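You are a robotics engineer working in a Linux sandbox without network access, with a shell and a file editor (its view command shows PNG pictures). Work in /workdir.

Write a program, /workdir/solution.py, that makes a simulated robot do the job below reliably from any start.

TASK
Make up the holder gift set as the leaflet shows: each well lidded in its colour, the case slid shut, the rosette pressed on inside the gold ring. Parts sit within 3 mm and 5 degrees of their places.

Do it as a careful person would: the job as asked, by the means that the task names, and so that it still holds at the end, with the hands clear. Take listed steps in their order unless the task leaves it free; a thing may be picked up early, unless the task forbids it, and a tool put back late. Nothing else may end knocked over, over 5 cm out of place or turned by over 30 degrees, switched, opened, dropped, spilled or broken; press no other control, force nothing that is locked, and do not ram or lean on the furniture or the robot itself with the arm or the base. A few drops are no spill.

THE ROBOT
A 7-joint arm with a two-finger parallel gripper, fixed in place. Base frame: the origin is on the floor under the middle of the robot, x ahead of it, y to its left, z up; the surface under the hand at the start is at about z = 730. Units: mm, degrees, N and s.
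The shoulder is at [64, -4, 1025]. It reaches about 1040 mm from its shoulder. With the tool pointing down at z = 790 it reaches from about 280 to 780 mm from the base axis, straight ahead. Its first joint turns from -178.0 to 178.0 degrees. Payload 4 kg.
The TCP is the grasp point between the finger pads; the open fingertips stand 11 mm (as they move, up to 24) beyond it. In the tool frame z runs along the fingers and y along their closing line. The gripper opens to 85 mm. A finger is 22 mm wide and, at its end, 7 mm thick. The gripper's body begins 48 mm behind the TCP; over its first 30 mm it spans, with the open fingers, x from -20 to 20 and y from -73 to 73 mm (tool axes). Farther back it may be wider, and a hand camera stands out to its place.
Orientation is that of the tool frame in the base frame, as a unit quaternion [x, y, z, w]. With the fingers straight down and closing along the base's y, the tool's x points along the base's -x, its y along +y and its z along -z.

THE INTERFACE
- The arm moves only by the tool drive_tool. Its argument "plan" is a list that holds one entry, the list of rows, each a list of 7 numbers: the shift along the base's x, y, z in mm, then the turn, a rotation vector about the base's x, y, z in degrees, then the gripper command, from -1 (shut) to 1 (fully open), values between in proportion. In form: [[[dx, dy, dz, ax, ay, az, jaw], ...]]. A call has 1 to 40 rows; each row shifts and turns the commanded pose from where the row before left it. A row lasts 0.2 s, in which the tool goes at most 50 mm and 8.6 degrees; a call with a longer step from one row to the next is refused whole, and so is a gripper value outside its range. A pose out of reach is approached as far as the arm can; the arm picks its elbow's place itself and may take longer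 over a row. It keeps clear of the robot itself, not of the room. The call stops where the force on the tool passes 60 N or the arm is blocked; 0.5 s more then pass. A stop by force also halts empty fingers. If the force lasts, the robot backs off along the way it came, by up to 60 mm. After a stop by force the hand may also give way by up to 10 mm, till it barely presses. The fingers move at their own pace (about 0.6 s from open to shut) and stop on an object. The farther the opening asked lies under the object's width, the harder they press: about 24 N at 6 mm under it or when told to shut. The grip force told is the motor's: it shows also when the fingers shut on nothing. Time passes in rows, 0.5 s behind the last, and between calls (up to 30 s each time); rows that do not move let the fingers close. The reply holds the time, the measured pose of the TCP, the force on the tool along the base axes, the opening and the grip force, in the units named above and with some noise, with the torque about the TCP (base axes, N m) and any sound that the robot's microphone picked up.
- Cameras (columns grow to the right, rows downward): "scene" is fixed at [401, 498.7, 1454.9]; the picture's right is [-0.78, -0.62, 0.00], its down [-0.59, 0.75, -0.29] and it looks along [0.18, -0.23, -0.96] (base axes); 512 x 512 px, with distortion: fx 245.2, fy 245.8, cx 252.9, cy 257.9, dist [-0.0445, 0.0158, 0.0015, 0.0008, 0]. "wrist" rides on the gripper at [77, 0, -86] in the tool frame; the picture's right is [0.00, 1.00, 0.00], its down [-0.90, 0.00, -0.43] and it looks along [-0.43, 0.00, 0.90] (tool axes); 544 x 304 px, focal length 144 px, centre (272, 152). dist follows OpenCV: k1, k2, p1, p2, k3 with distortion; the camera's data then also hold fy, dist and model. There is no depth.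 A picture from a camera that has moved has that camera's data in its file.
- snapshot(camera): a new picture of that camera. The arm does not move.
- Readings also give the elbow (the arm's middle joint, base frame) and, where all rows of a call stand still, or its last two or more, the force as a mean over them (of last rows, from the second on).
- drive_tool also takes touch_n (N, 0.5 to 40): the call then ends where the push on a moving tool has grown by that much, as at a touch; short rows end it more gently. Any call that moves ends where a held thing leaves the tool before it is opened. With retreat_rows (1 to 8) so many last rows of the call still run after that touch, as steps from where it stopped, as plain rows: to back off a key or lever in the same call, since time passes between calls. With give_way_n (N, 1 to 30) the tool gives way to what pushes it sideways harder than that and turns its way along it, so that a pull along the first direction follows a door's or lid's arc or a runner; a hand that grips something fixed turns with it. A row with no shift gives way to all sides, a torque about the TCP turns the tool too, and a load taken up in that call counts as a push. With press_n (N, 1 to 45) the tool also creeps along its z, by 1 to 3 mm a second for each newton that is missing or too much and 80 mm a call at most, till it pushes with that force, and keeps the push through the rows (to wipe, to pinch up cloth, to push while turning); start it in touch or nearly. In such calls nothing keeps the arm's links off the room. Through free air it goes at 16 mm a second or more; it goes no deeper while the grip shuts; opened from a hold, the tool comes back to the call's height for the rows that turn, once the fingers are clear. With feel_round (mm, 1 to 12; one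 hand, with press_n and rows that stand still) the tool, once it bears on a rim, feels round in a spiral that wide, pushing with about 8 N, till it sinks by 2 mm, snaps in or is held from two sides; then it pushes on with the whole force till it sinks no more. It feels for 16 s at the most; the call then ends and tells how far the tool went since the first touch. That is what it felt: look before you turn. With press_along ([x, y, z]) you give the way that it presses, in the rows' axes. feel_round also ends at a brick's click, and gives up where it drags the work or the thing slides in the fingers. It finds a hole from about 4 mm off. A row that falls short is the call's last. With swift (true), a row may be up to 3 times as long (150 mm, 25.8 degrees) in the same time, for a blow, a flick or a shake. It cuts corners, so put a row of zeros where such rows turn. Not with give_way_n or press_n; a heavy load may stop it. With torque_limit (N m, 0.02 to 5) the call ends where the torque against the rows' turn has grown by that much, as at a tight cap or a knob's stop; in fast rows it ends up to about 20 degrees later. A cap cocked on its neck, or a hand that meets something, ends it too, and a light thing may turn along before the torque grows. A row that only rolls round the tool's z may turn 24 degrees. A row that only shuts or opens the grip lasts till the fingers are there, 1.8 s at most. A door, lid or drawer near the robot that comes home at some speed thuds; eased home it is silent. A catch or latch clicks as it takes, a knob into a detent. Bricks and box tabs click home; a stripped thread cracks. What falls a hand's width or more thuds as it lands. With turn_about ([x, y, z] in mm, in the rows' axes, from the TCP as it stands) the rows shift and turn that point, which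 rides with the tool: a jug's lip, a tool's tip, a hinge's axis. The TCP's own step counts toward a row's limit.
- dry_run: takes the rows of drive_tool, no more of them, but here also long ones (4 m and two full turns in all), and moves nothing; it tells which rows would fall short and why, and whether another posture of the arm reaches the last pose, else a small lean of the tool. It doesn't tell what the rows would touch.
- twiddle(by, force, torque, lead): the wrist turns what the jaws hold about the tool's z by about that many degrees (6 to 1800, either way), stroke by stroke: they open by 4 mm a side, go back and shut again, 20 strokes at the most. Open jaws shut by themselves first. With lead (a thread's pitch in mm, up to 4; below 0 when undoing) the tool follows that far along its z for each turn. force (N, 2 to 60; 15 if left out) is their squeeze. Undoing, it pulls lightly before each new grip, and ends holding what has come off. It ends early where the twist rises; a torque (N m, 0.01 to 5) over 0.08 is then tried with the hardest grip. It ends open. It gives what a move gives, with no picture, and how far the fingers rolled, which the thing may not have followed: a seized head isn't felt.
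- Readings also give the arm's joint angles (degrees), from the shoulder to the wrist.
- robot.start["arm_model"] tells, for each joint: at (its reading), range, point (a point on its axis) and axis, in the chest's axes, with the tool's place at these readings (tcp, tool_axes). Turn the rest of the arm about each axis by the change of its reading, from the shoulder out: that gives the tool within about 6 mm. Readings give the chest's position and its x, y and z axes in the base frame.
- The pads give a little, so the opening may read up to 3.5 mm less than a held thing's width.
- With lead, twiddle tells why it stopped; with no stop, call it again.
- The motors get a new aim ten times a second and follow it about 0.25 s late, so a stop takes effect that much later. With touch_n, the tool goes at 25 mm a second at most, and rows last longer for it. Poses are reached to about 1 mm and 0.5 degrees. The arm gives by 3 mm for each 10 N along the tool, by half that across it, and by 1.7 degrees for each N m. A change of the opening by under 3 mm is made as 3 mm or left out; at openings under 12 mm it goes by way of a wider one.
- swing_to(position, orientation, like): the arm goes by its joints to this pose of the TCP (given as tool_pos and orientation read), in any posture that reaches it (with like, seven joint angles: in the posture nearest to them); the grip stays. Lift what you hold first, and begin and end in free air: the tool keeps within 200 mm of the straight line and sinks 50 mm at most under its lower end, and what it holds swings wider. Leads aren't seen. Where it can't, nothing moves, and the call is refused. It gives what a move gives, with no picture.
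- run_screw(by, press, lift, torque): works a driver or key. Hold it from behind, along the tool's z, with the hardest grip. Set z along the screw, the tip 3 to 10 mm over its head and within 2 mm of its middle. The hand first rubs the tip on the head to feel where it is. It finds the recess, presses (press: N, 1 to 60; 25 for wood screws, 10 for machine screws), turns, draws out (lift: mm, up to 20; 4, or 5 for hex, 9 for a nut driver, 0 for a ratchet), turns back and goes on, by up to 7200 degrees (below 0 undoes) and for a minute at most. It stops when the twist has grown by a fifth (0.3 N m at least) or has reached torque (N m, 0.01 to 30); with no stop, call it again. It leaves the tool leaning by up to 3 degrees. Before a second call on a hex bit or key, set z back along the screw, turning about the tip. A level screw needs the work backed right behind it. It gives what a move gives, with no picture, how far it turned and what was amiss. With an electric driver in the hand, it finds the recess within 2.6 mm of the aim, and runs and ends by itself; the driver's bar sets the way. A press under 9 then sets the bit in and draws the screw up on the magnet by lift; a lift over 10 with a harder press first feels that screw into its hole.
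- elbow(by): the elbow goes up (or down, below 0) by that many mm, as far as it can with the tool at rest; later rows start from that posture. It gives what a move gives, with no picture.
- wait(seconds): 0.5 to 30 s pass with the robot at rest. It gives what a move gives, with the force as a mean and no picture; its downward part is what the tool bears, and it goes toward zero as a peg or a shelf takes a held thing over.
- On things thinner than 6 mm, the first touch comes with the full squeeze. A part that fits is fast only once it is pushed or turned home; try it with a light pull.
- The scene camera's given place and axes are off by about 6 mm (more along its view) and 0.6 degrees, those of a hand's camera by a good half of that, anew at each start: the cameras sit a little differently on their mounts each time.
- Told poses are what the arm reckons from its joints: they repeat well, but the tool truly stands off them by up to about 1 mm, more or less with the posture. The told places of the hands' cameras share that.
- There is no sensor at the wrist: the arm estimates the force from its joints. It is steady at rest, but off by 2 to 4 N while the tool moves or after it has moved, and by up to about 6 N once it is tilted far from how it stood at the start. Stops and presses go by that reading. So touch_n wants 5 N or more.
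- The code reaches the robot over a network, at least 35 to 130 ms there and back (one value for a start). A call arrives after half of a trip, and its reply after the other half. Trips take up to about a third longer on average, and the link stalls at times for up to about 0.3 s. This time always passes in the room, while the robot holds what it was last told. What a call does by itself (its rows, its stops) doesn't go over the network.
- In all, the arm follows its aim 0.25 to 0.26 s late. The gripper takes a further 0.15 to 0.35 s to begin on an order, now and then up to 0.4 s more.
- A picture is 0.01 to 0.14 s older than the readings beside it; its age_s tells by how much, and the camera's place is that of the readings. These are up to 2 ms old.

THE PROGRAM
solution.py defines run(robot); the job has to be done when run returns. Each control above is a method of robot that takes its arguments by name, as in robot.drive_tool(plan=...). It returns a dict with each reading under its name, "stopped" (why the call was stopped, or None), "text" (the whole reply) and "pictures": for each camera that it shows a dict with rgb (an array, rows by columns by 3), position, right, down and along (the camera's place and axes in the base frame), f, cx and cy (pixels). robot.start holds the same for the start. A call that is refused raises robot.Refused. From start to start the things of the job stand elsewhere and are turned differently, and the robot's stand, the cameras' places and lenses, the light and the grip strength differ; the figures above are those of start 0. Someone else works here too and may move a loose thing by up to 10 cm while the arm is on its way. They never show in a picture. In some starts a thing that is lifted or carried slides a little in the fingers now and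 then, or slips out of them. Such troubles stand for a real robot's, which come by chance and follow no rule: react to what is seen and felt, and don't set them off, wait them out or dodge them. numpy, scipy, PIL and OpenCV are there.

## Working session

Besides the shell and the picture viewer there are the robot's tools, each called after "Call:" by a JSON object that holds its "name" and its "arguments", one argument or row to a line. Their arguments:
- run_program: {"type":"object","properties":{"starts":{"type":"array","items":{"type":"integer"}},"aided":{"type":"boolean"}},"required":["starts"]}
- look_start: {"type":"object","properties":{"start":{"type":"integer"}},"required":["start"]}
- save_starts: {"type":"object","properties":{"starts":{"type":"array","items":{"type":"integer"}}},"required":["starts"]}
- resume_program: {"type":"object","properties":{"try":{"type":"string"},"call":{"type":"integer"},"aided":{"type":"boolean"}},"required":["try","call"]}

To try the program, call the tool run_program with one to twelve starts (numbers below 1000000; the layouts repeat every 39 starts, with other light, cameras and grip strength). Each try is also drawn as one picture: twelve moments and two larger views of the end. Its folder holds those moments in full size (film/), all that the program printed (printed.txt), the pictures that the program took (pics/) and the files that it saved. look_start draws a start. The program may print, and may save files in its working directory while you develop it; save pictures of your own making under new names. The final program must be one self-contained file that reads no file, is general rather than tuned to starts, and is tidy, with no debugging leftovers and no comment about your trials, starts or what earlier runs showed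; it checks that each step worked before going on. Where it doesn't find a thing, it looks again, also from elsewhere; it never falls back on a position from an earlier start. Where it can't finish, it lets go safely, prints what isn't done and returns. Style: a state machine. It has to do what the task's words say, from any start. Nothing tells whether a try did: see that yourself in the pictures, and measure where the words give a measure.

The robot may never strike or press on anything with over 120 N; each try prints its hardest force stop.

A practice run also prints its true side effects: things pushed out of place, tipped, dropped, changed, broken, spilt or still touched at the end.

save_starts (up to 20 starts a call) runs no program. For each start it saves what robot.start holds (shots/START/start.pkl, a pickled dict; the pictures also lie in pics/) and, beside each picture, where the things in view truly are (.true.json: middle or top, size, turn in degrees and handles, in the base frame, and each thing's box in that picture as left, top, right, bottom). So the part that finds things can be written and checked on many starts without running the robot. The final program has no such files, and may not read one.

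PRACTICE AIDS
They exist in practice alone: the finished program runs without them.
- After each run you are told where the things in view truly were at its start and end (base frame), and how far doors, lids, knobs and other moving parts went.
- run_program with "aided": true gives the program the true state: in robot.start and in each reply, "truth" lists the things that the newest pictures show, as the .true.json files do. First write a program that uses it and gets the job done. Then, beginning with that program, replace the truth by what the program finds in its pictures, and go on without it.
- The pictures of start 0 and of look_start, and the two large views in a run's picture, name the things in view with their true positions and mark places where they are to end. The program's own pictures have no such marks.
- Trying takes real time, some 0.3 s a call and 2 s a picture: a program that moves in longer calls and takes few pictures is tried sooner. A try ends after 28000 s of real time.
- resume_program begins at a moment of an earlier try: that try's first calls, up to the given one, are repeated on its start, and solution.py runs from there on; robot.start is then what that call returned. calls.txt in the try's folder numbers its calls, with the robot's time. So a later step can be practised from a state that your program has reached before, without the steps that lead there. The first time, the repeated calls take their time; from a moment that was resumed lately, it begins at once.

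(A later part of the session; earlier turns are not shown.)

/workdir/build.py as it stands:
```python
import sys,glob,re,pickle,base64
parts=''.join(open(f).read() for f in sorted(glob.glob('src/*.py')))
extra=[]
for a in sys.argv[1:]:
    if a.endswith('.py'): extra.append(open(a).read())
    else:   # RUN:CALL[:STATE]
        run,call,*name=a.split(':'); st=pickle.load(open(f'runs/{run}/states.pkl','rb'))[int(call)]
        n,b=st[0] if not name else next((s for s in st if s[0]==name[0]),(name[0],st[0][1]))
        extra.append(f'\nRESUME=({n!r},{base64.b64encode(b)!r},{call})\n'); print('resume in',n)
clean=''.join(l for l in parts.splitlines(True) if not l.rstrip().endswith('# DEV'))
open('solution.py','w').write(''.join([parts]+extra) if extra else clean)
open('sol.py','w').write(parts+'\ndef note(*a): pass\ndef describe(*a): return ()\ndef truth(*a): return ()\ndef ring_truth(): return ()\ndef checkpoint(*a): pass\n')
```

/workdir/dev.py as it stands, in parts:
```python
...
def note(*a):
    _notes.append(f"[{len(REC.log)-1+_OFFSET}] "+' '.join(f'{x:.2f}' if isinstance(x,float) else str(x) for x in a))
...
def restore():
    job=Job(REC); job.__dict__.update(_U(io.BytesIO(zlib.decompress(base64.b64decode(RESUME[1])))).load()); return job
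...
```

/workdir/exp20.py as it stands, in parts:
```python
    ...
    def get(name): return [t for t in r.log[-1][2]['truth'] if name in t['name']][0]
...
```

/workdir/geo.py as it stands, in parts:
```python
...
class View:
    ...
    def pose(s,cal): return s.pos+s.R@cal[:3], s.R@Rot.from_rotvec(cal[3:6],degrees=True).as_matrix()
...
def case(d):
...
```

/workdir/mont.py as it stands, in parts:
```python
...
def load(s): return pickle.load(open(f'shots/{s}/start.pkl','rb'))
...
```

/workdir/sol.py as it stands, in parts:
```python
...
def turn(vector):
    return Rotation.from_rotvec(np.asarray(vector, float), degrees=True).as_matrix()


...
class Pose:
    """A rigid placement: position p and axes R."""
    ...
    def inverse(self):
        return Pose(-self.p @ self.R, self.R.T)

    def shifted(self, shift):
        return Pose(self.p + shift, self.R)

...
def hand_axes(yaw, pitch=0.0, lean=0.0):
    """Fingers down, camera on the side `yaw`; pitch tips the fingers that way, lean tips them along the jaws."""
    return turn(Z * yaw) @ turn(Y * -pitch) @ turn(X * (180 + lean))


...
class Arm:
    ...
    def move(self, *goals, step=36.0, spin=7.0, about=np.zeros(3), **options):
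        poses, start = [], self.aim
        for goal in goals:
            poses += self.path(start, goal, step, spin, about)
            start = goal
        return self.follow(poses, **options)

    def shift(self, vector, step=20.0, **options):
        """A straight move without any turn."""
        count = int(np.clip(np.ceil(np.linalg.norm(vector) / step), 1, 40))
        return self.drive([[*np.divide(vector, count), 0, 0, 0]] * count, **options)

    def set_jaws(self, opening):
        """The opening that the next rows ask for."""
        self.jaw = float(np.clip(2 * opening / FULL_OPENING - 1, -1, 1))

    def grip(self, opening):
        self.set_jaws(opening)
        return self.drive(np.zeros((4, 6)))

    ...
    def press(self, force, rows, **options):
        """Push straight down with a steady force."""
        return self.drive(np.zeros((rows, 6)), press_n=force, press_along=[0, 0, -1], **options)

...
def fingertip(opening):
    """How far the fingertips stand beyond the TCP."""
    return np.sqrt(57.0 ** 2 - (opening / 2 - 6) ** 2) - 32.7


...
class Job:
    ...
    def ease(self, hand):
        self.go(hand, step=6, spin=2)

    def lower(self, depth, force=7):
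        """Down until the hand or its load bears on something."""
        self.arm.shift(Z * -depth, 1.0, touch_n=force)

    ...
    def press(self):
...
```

Call:
{"name": "resume_program", "arguments": {
  "try": "064_start25",
  "call": 311,
  "aided": true
}}

```text
start 25: the program ran to its end; ended at 846 s after 398 calls; force stops 0; side effects: set rosette broken; picture: runs/071_start25/film.png
truly, at the start (base frame, mm): waxed holder block middle [296.0, 473.0, 746.0], turned -151.0 degrees; waxed holder block middle [347.0, 384.0, 746.0], turned 30.0 degrees; waxed holder block middle [374.0, 300.0, 746.0], turned 49.0 degrees; knobbed lid middle [406.0, 181.0, 743.0], turned -149.0 degrees; knobbed lid middle [538.0, 21.0, 743.0], turned -150.0 degrees; knobbed lid middle [631.0, -75.0, 743.0], turned 128.0 degrees; knobbed lid middle [461.0, 270.0, 743.0], turned -60.0 degrees; knobbed lid middle [504.0, 200.0, 743.0], turned -23.0 degrees; knobbed lid middle [473.0, 90.0, 743.0], turned 178.0 degrees; sliding fretwork lid middle [750.0, 18.0, 747.0], turned 109.0 degrees; stick-on rosette middle [281.0, 240.0, 740.0], turned 37.0 degrees; presentation case middle [561.0, 320.0, 766.0], turned -45.0 degrees
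truly, at the end (base frame, mm): waxed holder block middle [611.0, 272.0, 752.0], turned -135.0 degrees; waxed holder block middle [512.0, 371.0, 752.0], turned 45.0 degrees; knobbed lid middle [528.0, 386.0, 775.0], turned -134.0 degrees; knobbed lid middle [497.0, 355.0, 775.0], turned -45.0 degrees; knobbed lid middle [626.0, 288.0, 775.0], turned -23.0 degrees; knobbed lid middle [595.0, 256.0, 775.0], turned -165.0 degrees; sliding fretwork lid middle [564.0, 319.0, 802.0], turned -45.0 degrees; stick-on rosette middle [560.0, 326.0, 802.0], turned -135.0 degrees; presentation case middle [561.0, 322.0, 766.0], turned -45.0 degrees; leaflet middle [685.0, 560.0, 863.0], turned -35.0 degrees
press 18 [-4.6 -2.9 16.7] [-1.9 -0.3 76. ]
  probe 1.0 0.6/0.0 2.1/0.0 -0.0/0.0 0.1/0.0 1.9/0.0 1.4/1.4 3.2/1.4 3.1/1.4 5.4/1.4 0.8/7.1
  probe -1.0 -2.2/0.0 -0.6/0.0 -0.8/0.0 -0.6/1.4 -1.5/1.4 0.0/2.1 -1.1/3.5
press 8 [-2.1 -2.2  8. ] [-4.1  3.2 76. ]
  probe -1.0 -1.3/0.0 1.1/0.0 -1.1/0.0 -0.5/0.0 0.0/1.4 2.2/2.1 2.1/2.1 2.2/2.1 3.8/2.8
  probe -1.0 -0.7/0.0 -1.1/0.0 1.5/0.0 2.7/0.0 3.2/0.7 3.3/1.4 4.2/1.4 1.4/8.5
press 30 [-3.5 -4.5 29.8] [-4.7 -6.  72. ]
  probe 1.0 1.8/0.0 2.0/0.0 2.8/0.0 1.7/0.0 1.4/0.0 3.3/0.0 3.6/0.7 4.0/1.4 4.9/2.8
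  probe 1.0 1.1/0.0 0.8/0.0 2.3/0.0 2.3/0.0 3.9/0.0 5.0/0.0 7.2/0.0 7.9/0.0 10.2/0.0 12.3/0.0 12.4/0.0 14.5/0.0 15.6/0.0 -0.4/11.3
press 18 [-2.5 -2.8 17.2] [-4.8  8.1 72. ]
  probe -1.0 -1.5/0.0 0.5/0.0 -0.8/0.0 0.4/0.0 -1.6/0.7 -1.1/1.4 1.1/1.4 1.3/1.4 2.7/2.1 -1.8/7.8
  probe -1.0 -0.8/0.0 -1.4/0.0 -1.4/0.0 0.0/0.7 0.7/0.7 3.2/0.7 3.2/0.7 4.6/0.7 5.0/0.7 5.8/0.7 6.4/0.7 7.4/0.7 8.9/0.7 8.9/0.7
press 30 [-5.6 -7.7 29.5] [-5.5  0.4 72. ]
  probe -1.0 -0.6/0.0 -1.1/0.0 0.0/0.0 -1.9/0.0 -1.0/0.7 -1.8/0.7 -0.1/0.7 -0.3/0.7 2.2/0.7 5.1/0.7 4.4/0.7 5.6/0.7 6.2/0.7 8.4/0.7
  probe 1.0 1.3/0.0 -0.5/0.0 0.7/0.0 1.2/0.0 2.5/0.7 1.9/1.4 3.3/1.4 1.7/2.1 3.0/3.5
```

```bash
cd /workdir && python3 - <<'EOF'
import pickle
log=pickle.load(open('runs/071_start25/log.pkl','rb'))
last=None
for i,(n,kw,r) in enumerate(log):
    t=[t for t in r.get('truth') or [] if 'rosette' in t['name']]
    s=[l for l in r['text'].split('\n') if 'sound' in l.lower() or 'heard' in l.lower()]
    if t:
        k=(t[0]['size'],t[0]['foot_top_z'],{a:b for a,b in t[0].items() if a not in('centre','size','yaw','foot_top_z','name','box')})
        if k!=last or s: print(i,n,kw.get('press_n'),t[0]['centre'],k,s)
        last=k
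    if kw.get('press_n'): print('   press',i,kw['press_n'],r['tool_pos'],r['wrist_force'])
EOF
```

```text
0 start None [560.0, 321.0, 806.0] ([44.0, 44.0, 21.0], [796.0, 817.0], {'tilt': 0}) []
   press 4 18 [560.8, 321.5, 840.3] [-4.6, -2.9, 16.7]
   press 72 8 [561.6, 325.3, 840.4] [-2.1, -2.2, 8.0]
140 drive_tool 30 [554.0, 319.0, 802.0] ([44.0, 44.0, 21.0], [792.0, 813.0], {'tilt': 0}) []
   press 140 30 [554.1, 319.7, 832.3] [-3.5, -4.5, 29.8]
   press 226 18 [564.3, 329.7, 832.6] [-2.5, -2.8, 17.2]
   press 315 30 [558.1, 324.7, 832.4] [-5.6, -7.7, 29.5]
```

View /workdir/runs/071_start25/film.png

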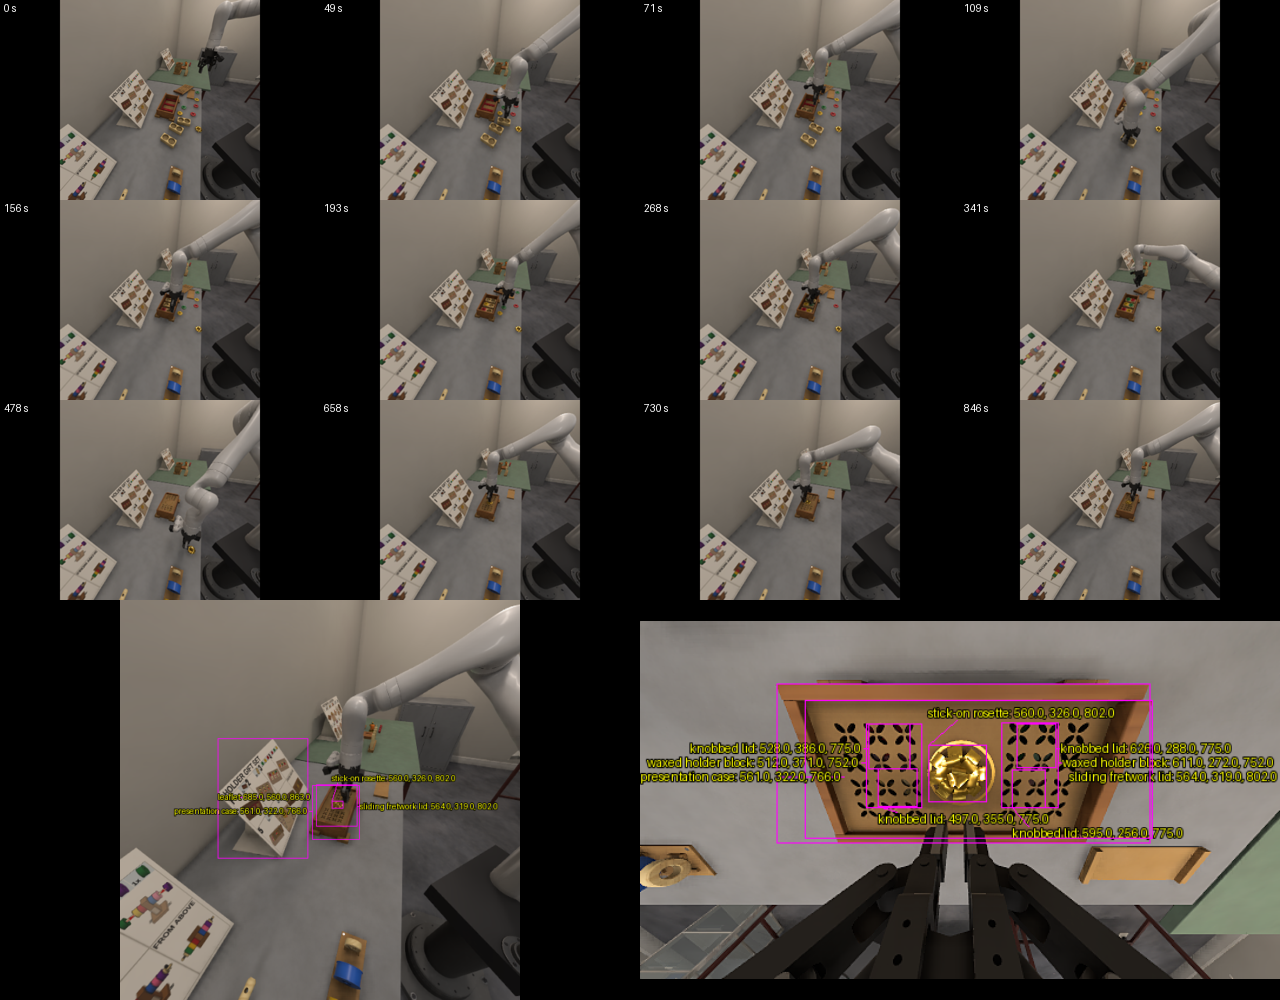

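```bash
cd /workdir && python3 - <<'EOF'
import glob,re,pickle,numpy as np
from scipy.spatial.transform import Rotation as R
for d in sorted(glob.glob('runs/05[4-9]_*')+glob.glob('runs/06[0-4]_*')):
    try: L=open(d+'/notes.txt').read().split('\n'); log=pickle.load(open(d+'/log.pkl','rb'))
    except Exception: continue
    for i,l in enumerate(L):
        if '== stick' in l and 'squeeze' in L[i-1]:
            c=int(re.match(r'\[(\d+)\]',l).group(1)); off=int(re.match(r'\[(\d+)\]',L[0]).group(1))
            rel=[]
            for k in range(c-off,min(c-off+8,len(log))):
                r=log[k][2]; t=[t for t in r.get('truth') or [] if 'rosette' in t['name']]
                if t and log[k][0]=='snapshot':
                    M=R.from_quat(r['orientation']).as_matrix(); y=np.degrees(np.arctan2(M[1,0],M[0,0])); rel.append(round((t[0]['yaw']-y+22.5)%45-22.5))
            ring=[x.split('TRUE')[-1] for x in L[i:] if ' ring ' in x][:1]
            print(d[5:],L[i-1].split(']')[1],rel,ring)
EOF
```

```text
Traceback (most recent call last):
  File "<stdin>", line 13, in <module>
KeyError: 'orientation'
```

```bash
cd /workdir && python3 - <<'EOF'
import glob,re,pickle,numpy as np
from scipy.spatial.transform import Rotation as R
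for d in sorted(glob.glob('runs/05[4-9]_*')+glob.glob('runs/06[0-4]_*')):
    try: L=open(d+'/notes.txt').read().split('\n'); log=pickle.load(open(d+'/log.pkl','rb'))
    except Exception: continue
    for i,l in enumerate(L):
        if '== stick' in l and 'squeeze' in L[i-1]:
            c=int(re.match(r'\[(\d+)\]',l).group(1)); off=int(re.match(r'\[(\d+)\]',L[0]).group(1))
            rel=[]; q=None
            for k in range(c-off-40,min(c-off+8,len(log))):
                r=log[k][2]; q=r.get('orientation',q); t=[t for t in r.get('truth') or [] if 'rosette' in t['name']]
                if t and log[k][0]=='snapshot' and k>c-off:
                    M=R.from_quat(q).as_matrix(); y=np.degrees(np.arctan2(M[1,0],M[0,0])); rel.append(round((t[0]['yaw']-y+22.5)%45-22.5))
            ring=[x.split('TRUE')[-1] for x in L[i:] if ' ring ' in x][:1]
            print(d[5:],L[i-1].split(']')[1],rel,ring)
EOF
```

```text
056_start11    squeeze 40.40 40.50 1.10 [2] [' [-0.3 -0.7]']
056_start14    squeeze 42.00 42.50 1.10 [] [' [-0.3  0.7]']
056_start14    squeeze 38.40 38.80 1.10 [] [' [-0.3  0.7]']
056_start14    squeeze 37.60 37.50 1.20 [-22] [' [-0.3  0.7]']
056_start15    squeeze 40.00 40.30 1.30 [-3] [' [-0.3  0.7]']
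056_start16    squeeze 41.20 41.20 0.80 [] [' [ 1.8 -0. ]']
056_start16    squeeze 40.40 40.50 0.90 [-5] [' [ 1.8 -0. ]']
056_start18    squeeze 40.00 40.30 1.20 [4] [' [-0.3  2.1]']
056_start35    squeeze 40.00 40.40 0.70 [-4] [' [-0.3  0.7]']
061_start0    squeeze 40.40 40.30 1.00 [-3] [' [-0.3 -0.7]']
061_start5    squeeze 38.80 39.60 1.40 [11] [' [-0.3 -2.1]']
061_start6    squeeze 39.60 40.00 1.30 [7] [' [-0.3  0.7]']
061_start8    squeeze 39.60 40.30 1.60 [-2] [' [-2.5  1.4]']
063_start1    squeeze 40.40 40.30 0.70 [-3] [' [ 1.8 -0. ]']
063_start10    squeeze 39.60 40.40 1.30 [3] [' [ 0.4 -1.4]']
063_start12    squeeze 40.40 40.50 1.10 [2] [' [-1.1 -0. ]']
063_start13    squeeze 40.00 40.50 1.20 [1] [' [ 0.4 -0. ]']
063_start17    squeeze 40.00 40.50 1.20 [0] [' [1.8 1.4]']
063_start2    squeeze 40.40 40.30 1.60 [-1] [' [ 1.1 -0.7]']
063_start3    squeeze 39.60 40.50 1.60 [-2] [' [1.1 2.1]']
063_start4    squeeze 39.60 40.50 1.50 [0] [' [ 1.1 -2.1]']
063_start7    squeeze 39.60 40.00 1.40 [-10] [' [ 1.8 -0. ]']
063_start9    squeeze 40.00 40.30 1.20 [-2] [' [-1.8  0.7]']
064_start19    squeeze 39.60 40.30 0.80 [-7] [' [ 1.1 -3.5]']
064_start20    squeeze 40.00 40.40 1.10 [0] [' [ 0.4 -1.4]']
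064_start21    squeeze 40.00 40.50 0.80 [4] [' [ 1.1 -0.7]']
064_start22    squeeze 40.00 40.30 1.60 [1] [' [-1.1 -1.4]']
064_start23    squeeze 40.40 40.50 1.00 [-2] []
064_start24    squeeze 39.60 40.40 2.00 [0] [' [0.4 1.4]']
064_start25    squeeze 40.00 40.30 0.80 [-1] [' [ 0.4 -0. ]']
064_start26    squeeze 39.20 40.10 0.90 [10] [' [-0.3 -0.7]']
064_start27    squeeze 39.60 40.30 1.80 [-1] [' [-0.3 -0.7]']
064_start28    squeeze 39.60 40.00 1.00 [9] [' [-1.1 -1.4]']
```

```bash
cd /workdir && cat > exp21.py <<'EOF'

def ros():
    r=REC.snapshot(camera='wrist'); t=[t for t in r['truth'] if 'rosette' in t['name']]
    return t and (t[0]['centre'],t[0]['tilt'],t[0]['yaw'])
def main(robot):
    job=restore(); arm=job.arm; arm.note(robot.start); arm.set_jaws(48); C=job.bench.case.pose; job.laden=False
    h=arm.pose; print(C.inverse()(h.p), C.R.T@h.R)
    def test(name):
        a=ros(); arm.move(h.shifted(Z*20),step=5); b=ros(); print(name,a,b); return b[1]<3
    arm.shift(Z*20,5); print(ros())
    for name in ('swing','pinchrub','pinchrub','pinchtwist','pinchtwist'):
        arm.move(h,step=4)
        if name=='swing':
            for s in (1,-1): arm.move(Pose(h.p,turn(Z*s*50)@h.R),spin=8); print('  ',ros())
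            arm.move(h,spin=8)
        if name=='pinchrub':
            arm.grip(43); arm.grip(39.5); print('  ',arm.opening,arm.squeeze,ros())
            arm.shift(Z*-5,1,touch_n=6); print('  ',arm.force,ros()); arm.grip(48)
        if name=='pinchtwist':
            arm.shift(Z*-5,1,touch_n=6); arm.grip(43); arm.grip(39.5); print('  ',arm.opening,arm.squeeze,ros())
            arm.move(Pose(arm.aim.p,turn(Z*20)@h.R),spin=4); print('  ',arm.force,ros()); arm.grip(48)
        if test(name): break
EOF
python3 build.py dev.py exp21.py 064_start23:274:stick
```

```text
resume in stick
```

Call:
{"name": "resume_program", "arguments": {
  "try": "064_start23",
  "call": 283,
  "aided": true
}}

```text
start 23: the program ran to its end; ended at 549 s after 53 calls; force stops 0; side effects: set rosette is still touched; picture: runs/072_start23/film.png
truly, at the start (base frame, mm): waxed holder block middle [448.0, 540.0, 746.0], turned -129.0 degrees; waxed holder block middle [338.0, 424.0, 746.0], turned 81.0 degrees; waxed holder block middle [399.0, 345.0, 746.0], turned 42.0 degrees; knobbed lid middle [337.0, 283.0, 743.0], turned -45.0 degrees; knobbed lid middle [528.0, 132.0, 743.0], turned -41.0 degrees; knobbed lid middle [583.0, 191.0, 743.0], turned -111.0 degrees; knobbed lid middle [278.0, 488.0, 743.0], turned -124.0 degrees; knobbed lid middle [478.0, 258.0, 743.0], turned 167.0 degrees; knobbed lid middle [744.0, 224.0, 743.0], turned -127.0 degrees; sliding fretwork lid middle [666.0, 4.0, 752.0], turned -45.0 degrees; stick-on rosette middle [396.0, 618.0, 740.0], turned 33.0 degrees; presentation case middle [561.0, 391.0, 766.0], turned -45.0 degrees
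truly, at the end (base frame, mm): waxed holder block middle [609.0, 343.0, 752.0], turned -135.0 degrees; waxed holder block middle [559.0, 391.0, 752.0], turned 45.0 degrees; knobbed lid middle [526.0, 456.0, 775.0], turned -43.0 degrees; knobbed lid middle [496.0, 425.0, 775.0], turned -19.0 degrees; knobbed lid middle [624.0, 359.0, 775.0], turned 168.0 degrees; knobbed lid middle [594.0, 328.0, 775.0], turned -112.0 degrees; sliding fretwork lid middle [563.0, 389.0, 802.0], turned -45.0 degrees; stick-on rosette middle [558.0, 396.0, 817.0], turned -150.0 degrees; presentation case middle [560.0, 392.0, 766.0], turned -45.0 degrees; leaflet middle [815.0, 457.0, 863.0], turned -32.0 degrees
[-1.4  4.8 94.1] [[ 1.   0.   0. ]
 [ 0.  -1.  -0.1]
 [ 0.   0.1 -1. ]]
([561.0, 395.0, 818.0], 39, -138.0)
   ([555.0, 394.0, 810.0], 10, -105.0)
   ([562.0, 386.0, 810.0], 10, -165.0)
swing ([561.0, 396.0, 810.0], 9, -139.0) ([560.0, 395.0, 818.0], 38, -141.0)
   40.0 1.4 ([556.0, 394.0, 810.0], 9, -145.0)
   [ 1.6 -1.   6. ] ([557.0, 395.0, 808.0], 5, -145.0)
pinchrub ([560.0, 398.0, 808.0], 5, -144.0) ([559.0, 396.0, 818.0], 38, -146.0)
   40.0 0.1 ([554.0, 396.0, 809.0], 8, -152.0)
   [ 0.5 -0.6  5.2] ([555.0, 397.0, 808.0], 5, -152.0)
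pinchrub ([557.0, 399.0, 808.0], 5, -152.0) ([557.0, 398.0, 817.0], 38, -153.0)
   40.0 0.1 ([555.0, 399.0, 808.0], 4, -156.0)
   [1.4 0.6 5.2] ([555.0, 396.0, 808.0], 4, -136.0)
pinchtwist ([557.0, 399.0, 808.0], 5, -135.0) ([559.0, 395.0, 817.0], 37, -147.0)
   40.5 0.5 ([556.0, 396.0, 808.0], 5, -148.0)
   [ 3.8 -1.   5.6] ([554.0, 395.0, 808.0], 4, -137.0)
pinchtwist ([556.0, 399.0, 808.0], 5, -136.0) ([558.0, 396.0, 817.0], 35, -150.0)
```

```bash
cd /workdir && cat > exp21.py <<'EOF'

def ros():
    r=REC.snapshot(camera='wrist'); t=[t for t in r['truth'] if 'rosette' in t['name']]
    return t and (t[0]['centre'],t[0]['tilt'],t[0]['yaw'])
def main(robot):
    job=restore(); arm=job.arm; arm.note(robot.start); arm.set_jaws(48); C=job.bench.case.pose; job.laden=False
    h=arm.pose; side=np.sign(h.R[2,1]); side=-side   # the outer finger is the lower one
    tip=np.array([0,side*24,fingertip(48)-4.5]); print(C.inverse()(h(tip)), C.inverse()(h(tip*(1,-1,1))))
    def at(up,lean):
        R=h.R@turn(X*side*lean); return Pose(h(tip)+Z*up-R@tip,R)
    print(C.inverse()(at(10,20)(tip*(1,-1,1))))
    for up,lean in ((12,0),(12,15),(12,30),(12,45),(18,45),(24,45),(28,45),(28,52)):
        ok=arm.move(at(up,lean),step=4,spin=4,about=tip); print(up,lean,ok,ros())
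EOF
python3 build.py dev.py exp21.py 064_start23:274:stick
```

```text
resume in stick
```

Call:
{"name": "resume_program", "arguments": {
  "try": "064_start23",
  "call": 283,
  "aided": true
}}

```text
start 23: the program ran to its end; ended at 505 s after 16 calls; force stops 0; side effects: set rosette is still touched; picture: runs/073_start23/film.png
truly, at the start (base frame, mm): waxed holder block middle [448.0, 540.0, 746.0], turned -129.0 degrees; waxed holder block middle [338.0, 424.0, 746.0], turned 81.0 degrees; waxed holder block middle [399.0, 345.0, 746.0], turned 42.0 degrees; knobbed lid middle [337.0, 283.0, 743.0], turned -45.0 degrees; knobbed lid middle [528.0, 132.0, 743.0], turned -41.0 degrees; knobbed lid middle [583.0, 191.0, 743.0], turned -111.0 degrees; knobbed lid middle [278.0, 488.0, 743.0], turned -124.0 degrees; knobbed lid middle [478.0, 258.0, 743.0], turned 167.0 degrees; knobbed lid middle [744.0, 224.0, 743.0], turned -127.0 degrees; sliding fretwork lid middle [666.0, 4.0, 752.0], turned -45.0 degrees; stick-on rosette middle [396.0, 618.0, 740.0], turned 33.0 degrees; presentation case middle [561.0, 391.0, 766.0], turned -45.0 degrees
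truly, at the end (base frame, mm): waxed holder block middle [608.0, 342.0, 752.0], turned -135.0 degrees; waxed holder block middle [559.0, 391.0, 752.0], turned 45.0 degrees; knobbed lid middle [526.0, 455.0, 775.0], turned -43.0 degrees; knobbed lid middle [495.0, 424.0, 775.0], turned -19.0 degrees; knobbed lid middle [594.0, 327.0, 775.0], turned -112.0 degrees; sliding fretwork lid middle [563.0, 389.0, 802.0], turned -45.0 degrees; stick-on rosette middle [462.0, 295.0, 820.0], turned 125.0 degrees; presentation case middle [559.0, 391.0, 766.0], turned -45.0 degrees; leaflet middle [815.0, 457.0, 863.0], turned -32.0 degrees; wooden collar middle [136.0, 590.0, 754.0], turned -49.0 degrees
[-1.5 26.6 74.4] [ -1.2 -21.1  80.3]
[ -1.3 -16.2 106.2]
12 0 True ([560.0, 394.0, 815.0], 25, -138.0)
12 15 True ([523.0, 368.0, 816.0], 32, -150.0)
12 30 True ([480.0, 313.0, 816.0], 130, 121.0)
12 45 False ([462.0, 296.0, 819.0], 126, 125.0)
18 45 False ([463.0, 296.0, 819.0], 126, 126.0)
24 45 False ([464.0, 297.0, 818.0], 126, 125.0)
28 45 False ([463.0, 298.0, 818.0], 126, 124.0)
28 52 False ([462.0, 295.0, 820.0], 126, 125.0)
```

```bash
cd /workdir && cat > exp19.py <<'EOF'

def ros():
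    r=REC.snapshot(camera='wrist'); t=[t for t in r['truth'] if 'rosette' in t['name']]
    return t and (t[0]['centre'],t[0]['tilt'],t[0]['yaw'])
def main(robot):
    job=restore(); arm=job.arm; arm.note(robot.start); C=job.bench.case.pose
    r=ros(); print(r); arm.set_jaws(0); rng=np.random.default_rng(1)
    for yaw,pitch,f in ((0,0,18),(20,0,18),(10,8,18),(0,0,11),(0,0,18)):
        axes=hand_axes(45+yaw,pitch); out=''
        for k in range(25):
            top=Pose(np.r_[r[0][:2],817]+C.R@(0.7*rng.normal(size=3)*(1,1,0))+Z*11*abs(axes[2,0])-axes[:,2]*fingertip(0),axes)
            arm.move(top.shifted(Z*12)); job.ease(top.shifted(Z*3)); arm.press(f,12); d=arm.pose.p[2]-top.p[2]; arm.shift(Z*20,8); r=ros()
            out+=' %.1f'%d
            n=0
            while r[0][2]>809 and n<5:
                n+=1; out+='C'; job.ease(top.shifted(Z*3)); arm.press(8,6); arm.shift(Z*20,8); r=ros()
            if r[0][2]>809: print(out,r); return
        print(yaw,pitch,f,out,r)
EOF
python3 build.py dev.py exp19.py 064_start20:290:press
```

```text
resume in press
```

Call:
{"name": "resume_program", "arguments": {
  "try": "064_start20",
  "call": 290,
  "aided": true
}}

```text
start 20: the program ran to its end; ended at 1346 s after 658 calls; force stops 0; side effects: none; picture: runs/074_start20/film.png
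truly, at the start (base frame, mm): waxed holder block middle [367.0, 494.0, 746.0], turned 69.0 degrees; waxed holder block middle [280.0, 342.0, 746.0], turned 27.0 degrees; waxed holder block middle [222.0, 515.0, 746.0], turned 26.0 degrees; knobbed lid middle [290.0, 239.0, 743.0], turned 17.0 degrees; knobbed lid middle [138.0, 312.0, 743.0], turned -48.0 degrees; knobbed lid middle [435.0, 93.0, 743.0], turned -25.0 degrees; knobbed lid middle [407.0, 215.0, 743.0], turned 107.0 degrees; knobbed lid middle [671.0, 215.0, 743.0], turned -60.0 degrees; knobbed lid middle [470.0, 159.0, 743.0], turned 143.0 degrees; sliding fretwork lid middle [593.0, 18.0, 743.0], turned 45.0 degrees; stick-on rosette middle [331.0, 576.0, 740.0], turned -62.0 degrees; presentation case middle [490.0, 320.0, 766.0], turned -45.0 degrees; wooden collar middle [65.0, 519.0, 754.0], turned -49.0 degrees
truly, at the end (base frame, mm): waxed holder block middle [440.0, 370.0, 752.0], turned 45.0 degrees; waxed holder block middle [490.0, 323.0, 752.0], turned 45.0 degrees; waxed holder block middle [540.0, 271.0, 752.0], turned 45.0 degrees; knobbed lid middle [455.0, 386.0, 775.0], turned 16.0 degrees; knobbed lid middle [426.0, 355.0, 775.0], turned 123.0 degrees; knobbed lid middle [555.0, 287.0, 775.0], turned -49.0 degrees; knobbed lid middle [525.0, 255.0, 775.0], turned 158.0 degrees; sliding fretwork lid middle [494.0, 319.0, 802.0], turned -45.0 degrees; stick-on rosette middle [493.0, 324.0, 806.0], turned 133.0 degrees; presentation case middle [490.0, 322.0, 766.0], turned -45.0 degrees; leaflet middle [692.0, 504.0, 863.0], turned -44.0 degrees
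([488.0, 320.0, 806.0], 0, 135.0)
0 0 18  -0.5 -0.7 -0.9 -0.8 -0.6 -0.7 -0.9 -0.6 -0.7 -0.7 -0.8 -0.7 -0.6 -0.6 -0.7 -0.7 -0.7 -1.0 -0.8 -0.6 -0.7 -0.7 -0.6 -0.7 -0.7 ([490.0, 322.0, 806.0], 0, 135.0)
20 0 18  -0.8 -0.8 -0.8 -0.7 -0.5 -0.7 -0.5 -0.6 -0.7 -0.6 -0.7 -0.7 -0.7 -0.8 -0.8 -0.7 -0.7 -0.8CC -0.8 -0.5 -0.8 -0.8 -0.8 -0.6 -0.7CCCC ([490.0, 322.0, 806.0], 0, 134.0)
10 8 18  -1.0 -0.8 -0.9 -0.8 -1.0 -1.0 -0.9 -0.9 -0.9 -1.0 -0.9 -0.9 -1.0 -1.0 -0.9 -0.7 -1.0 -0.8 -1.0 -0.8 -0.9 -0.9 -0.7 -1.0 -0.9 ([491.0, 323.0, 806.0], 0, 134.0)
0 0 11  -0.5 -0.4 -0.4 -0.4 -0.4 -0.4 -0.5 -0.5 -0.4 -0.6 -0.8 -0.5 -0.6 -0.6 -0.5 -0.5 -0.6 -0.7 -0.3 -0.5 -0.3 -0.6 -0.3 -0.4 -0.3CC ([491.0, 323.0, 806.0], 0, 133.0)
0 0 18  -0.5 -0.7 -0.8 -0.7 -0.8 -0.7 -0.7 -0.7 -0.6 -0.7 -0.6 -0.8 -0.6 -0.7 -0.6 -0.7 -0.7 -0.8 -0.7 -0.4 -0.5 -0.5 -0.6 -0.7 -0.4 ([493.0, 324.0, 806.0], 0, 133.0)
```

```bash
cd /workdir && cat > exp21.py <<'EOF'

def ros():
    r=REC.snapshot(camera='wrist'); t=[t for t in r['truth'] if 'rosette' in t['name']]
    return t and (t[0]['centre'],t[0]['tilt'],t[0]['yaw'])
def main(robot):
    job=restore(); arm=job.arm; arm.note(robot.start); arm.set_jaws(48); C=job.bench.case.pose; job.laden=False
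    h=arm.pose; side=-np.sign(h.R[2,1]); out=h.R[:,1]*side*(1,1,0)
    arm.move(h.shifted(Z*24),step=5); print(ros())
    for w in (34,30,26):
        g=h.shifted(Z*24+out*(48-w)/2)
        arm.set_jaws(w); arm.move(g,step=2); arm.grip(w); print(w,arm.opening,arm.squeeze,ros())
        for k in range(8):
            ok=arm.shift(Z*-3,1,touch_n=8); print('   ',ok,arm.pose.p[2]-h.p[2],arm.force,ros())
            if not ok or arm.force[2]>8: break
        arm.move(g,step=4); r=ros(); print('up',r)
        if r[1]<3: break
EOF
python3 build.py dev.py exp21.py 064_start23:274:stick
```

```text
resume in stick
```

Call:
{"name": "resume_program", "arguments": {
  "try": "064_start23",
  "call": 283,
  "aided": true
}}

```text
start 23: the program ran to its end; ended at 524 s after 49 calls; force stops 0; side effects: set rosette broken; set rosette is still touched; picture: runs/075_start23/film.png
truly, at the start (base frame, mm): waxed holder block middle [448.0, 540.0, 746.0], turned -129.0 degrees; waxed holder block middle [338.0, 424.0, 746.0], turned 81.0 degrees; waxed holder block middle [399.0, 345.0, 746.0], turned 42.0 degrees; knobbed lid middle [337.0, 283.0, 743.0], turned -45.0 degrees; knobbed lid middle [528.0, 132.0, 743.0], turned -41.0 degrees; knobbed lid middle [583.0, 191.0, 743.0], turned -111.0 degrees; knobbed lid middle [278.0, 488.0, 743.0], turned -124.0 degrees; knobbed lid middle [478.0, 258.0, 743.0], turned 167.0 degrees; knobbed lid middle [744.0, 224.0, 743.0], turned -127.0 degrees; sliding fretwork lid middle [666.0, 4.0, 752.0], turned -45.0 degrees; stick-on rosette middle [396.0, 618.0, 740.0], turned 33.0 degrees; presentation case middle [561.0, 391.0, 766.0], turned -45.0 degrees
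truly, at the end (base frame, mm): waxed holder block middle [609.0, 343.0, 752.0], turned -135.0 degrees; waxed holder block middle [559.0, 391.0, 752.0], turned 45.0 degrees; knobbed lid middle [526.0, 456.0, 775.0], turned -43.0 degrees; knobbed lid middle [496.0, 425.0, 775.0], turned -19.0 degrees; knobbed lid middle [625.0, 359.0, 775.0], turned 168.0 degrees; knobbed lid middle [594.0, 328.0, 775.0], turned -112.0 degrees; sliding fretwork lid middle [563.0, 389.0, 802.0], turned -45.0 degrees; stick-on rosette middle [558.0, 398.0, 815.0], turned -162.0 degrees; presentation case middle [560.0, 392.0, 766.0], turned -45.0 degrees; leaflet middle [815.0, 457.0, 863.0], turned -32.0 degrees
([561.0, 395.0, 819.0], 45, -139.0)
34 34.3 0.1 ([559.0, 397.0, 819.0], 43, -144.0)
    True 21.0 [1.9 0.  1.3] ([559.0, 397.0, 818.0], 38, -145.0)
    True 18.299999999999955 [ 1.8 -0.2  2. ] ([558.0, 397.0, 817.0], 34, -146.0)
    True 16.5 [ 2.  -0.1  3.3] ([559.0, 396.0, 816.0], 32, -146.0)
    True 14.600000000000023 [ 1.8 -0.4  5.9] ([560.0, 397.0, 815.0], 30, -147.0)
    True 12.899999999999977 [2.5 0.1 7.8] ([560.0, 397.0, 814.0], 29, -147.0)
    True 10.5 [ 2.1 -0.6  8.1] ([561.0, 396.0, 812.0], 26, -151.0)
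up ([559.0, 395.0, 815.0], 39, -152.0)
30 29.9 0.0 ([561.0, 396.0, 817.0], 48, -153.0)
    True 21.399999999999977 [ 1.3 -0.6  2.4] ([561.0, 397.0, 816.0], 44, -154.0)
    True 18.100000000000023 [0.8 0.3 2.5] ([560.0, 397.0, 815.0], 38, -155.0)
    True 15.299999999999955 [ 0.9 -0.1  2. ] ([559.0, 397.0, 814.0], 33, -156.0)
    True 13.5 [ 1.7 -0.3  4.7] ([559.0, 398.0, 813.0], 30, -157.0)
    True 12.399999999999977 [ 1.2 -0.4  8.3] ([559.0, 398.0, 812.0], 29, -157.0)
up ([559.0, 397.0, 815.0], 43, -158.0)
26 26.0 0.2 ([561.0, 398.0, 816.0], 49, -162.0)
    True 21.100000000000023 [1.1 0.6 1.9] ([560.0, 399.0, 815.0], 44, -163.0)
    True 17.899999999999977 [ 1.4 -0.1  1.9] ([558.0, 399.0, 814.0], 38, -161.0)
    True 16.399999999999977 [2.  1.1 4.6] ([559.0, 399.0, 814.0], 36, -161.0)
    True 15.399999999999977 [0.1 1.6 6.9] ([559.0, 400.0, 813.0], 34, -161.0)
    True 14.299999999999955 [2.3 2.  8.5] ([559.0, 400.0, 812.0], 33, -161.0)
up ([558.0, 398.0, 815.0], 42, -162.0)
```

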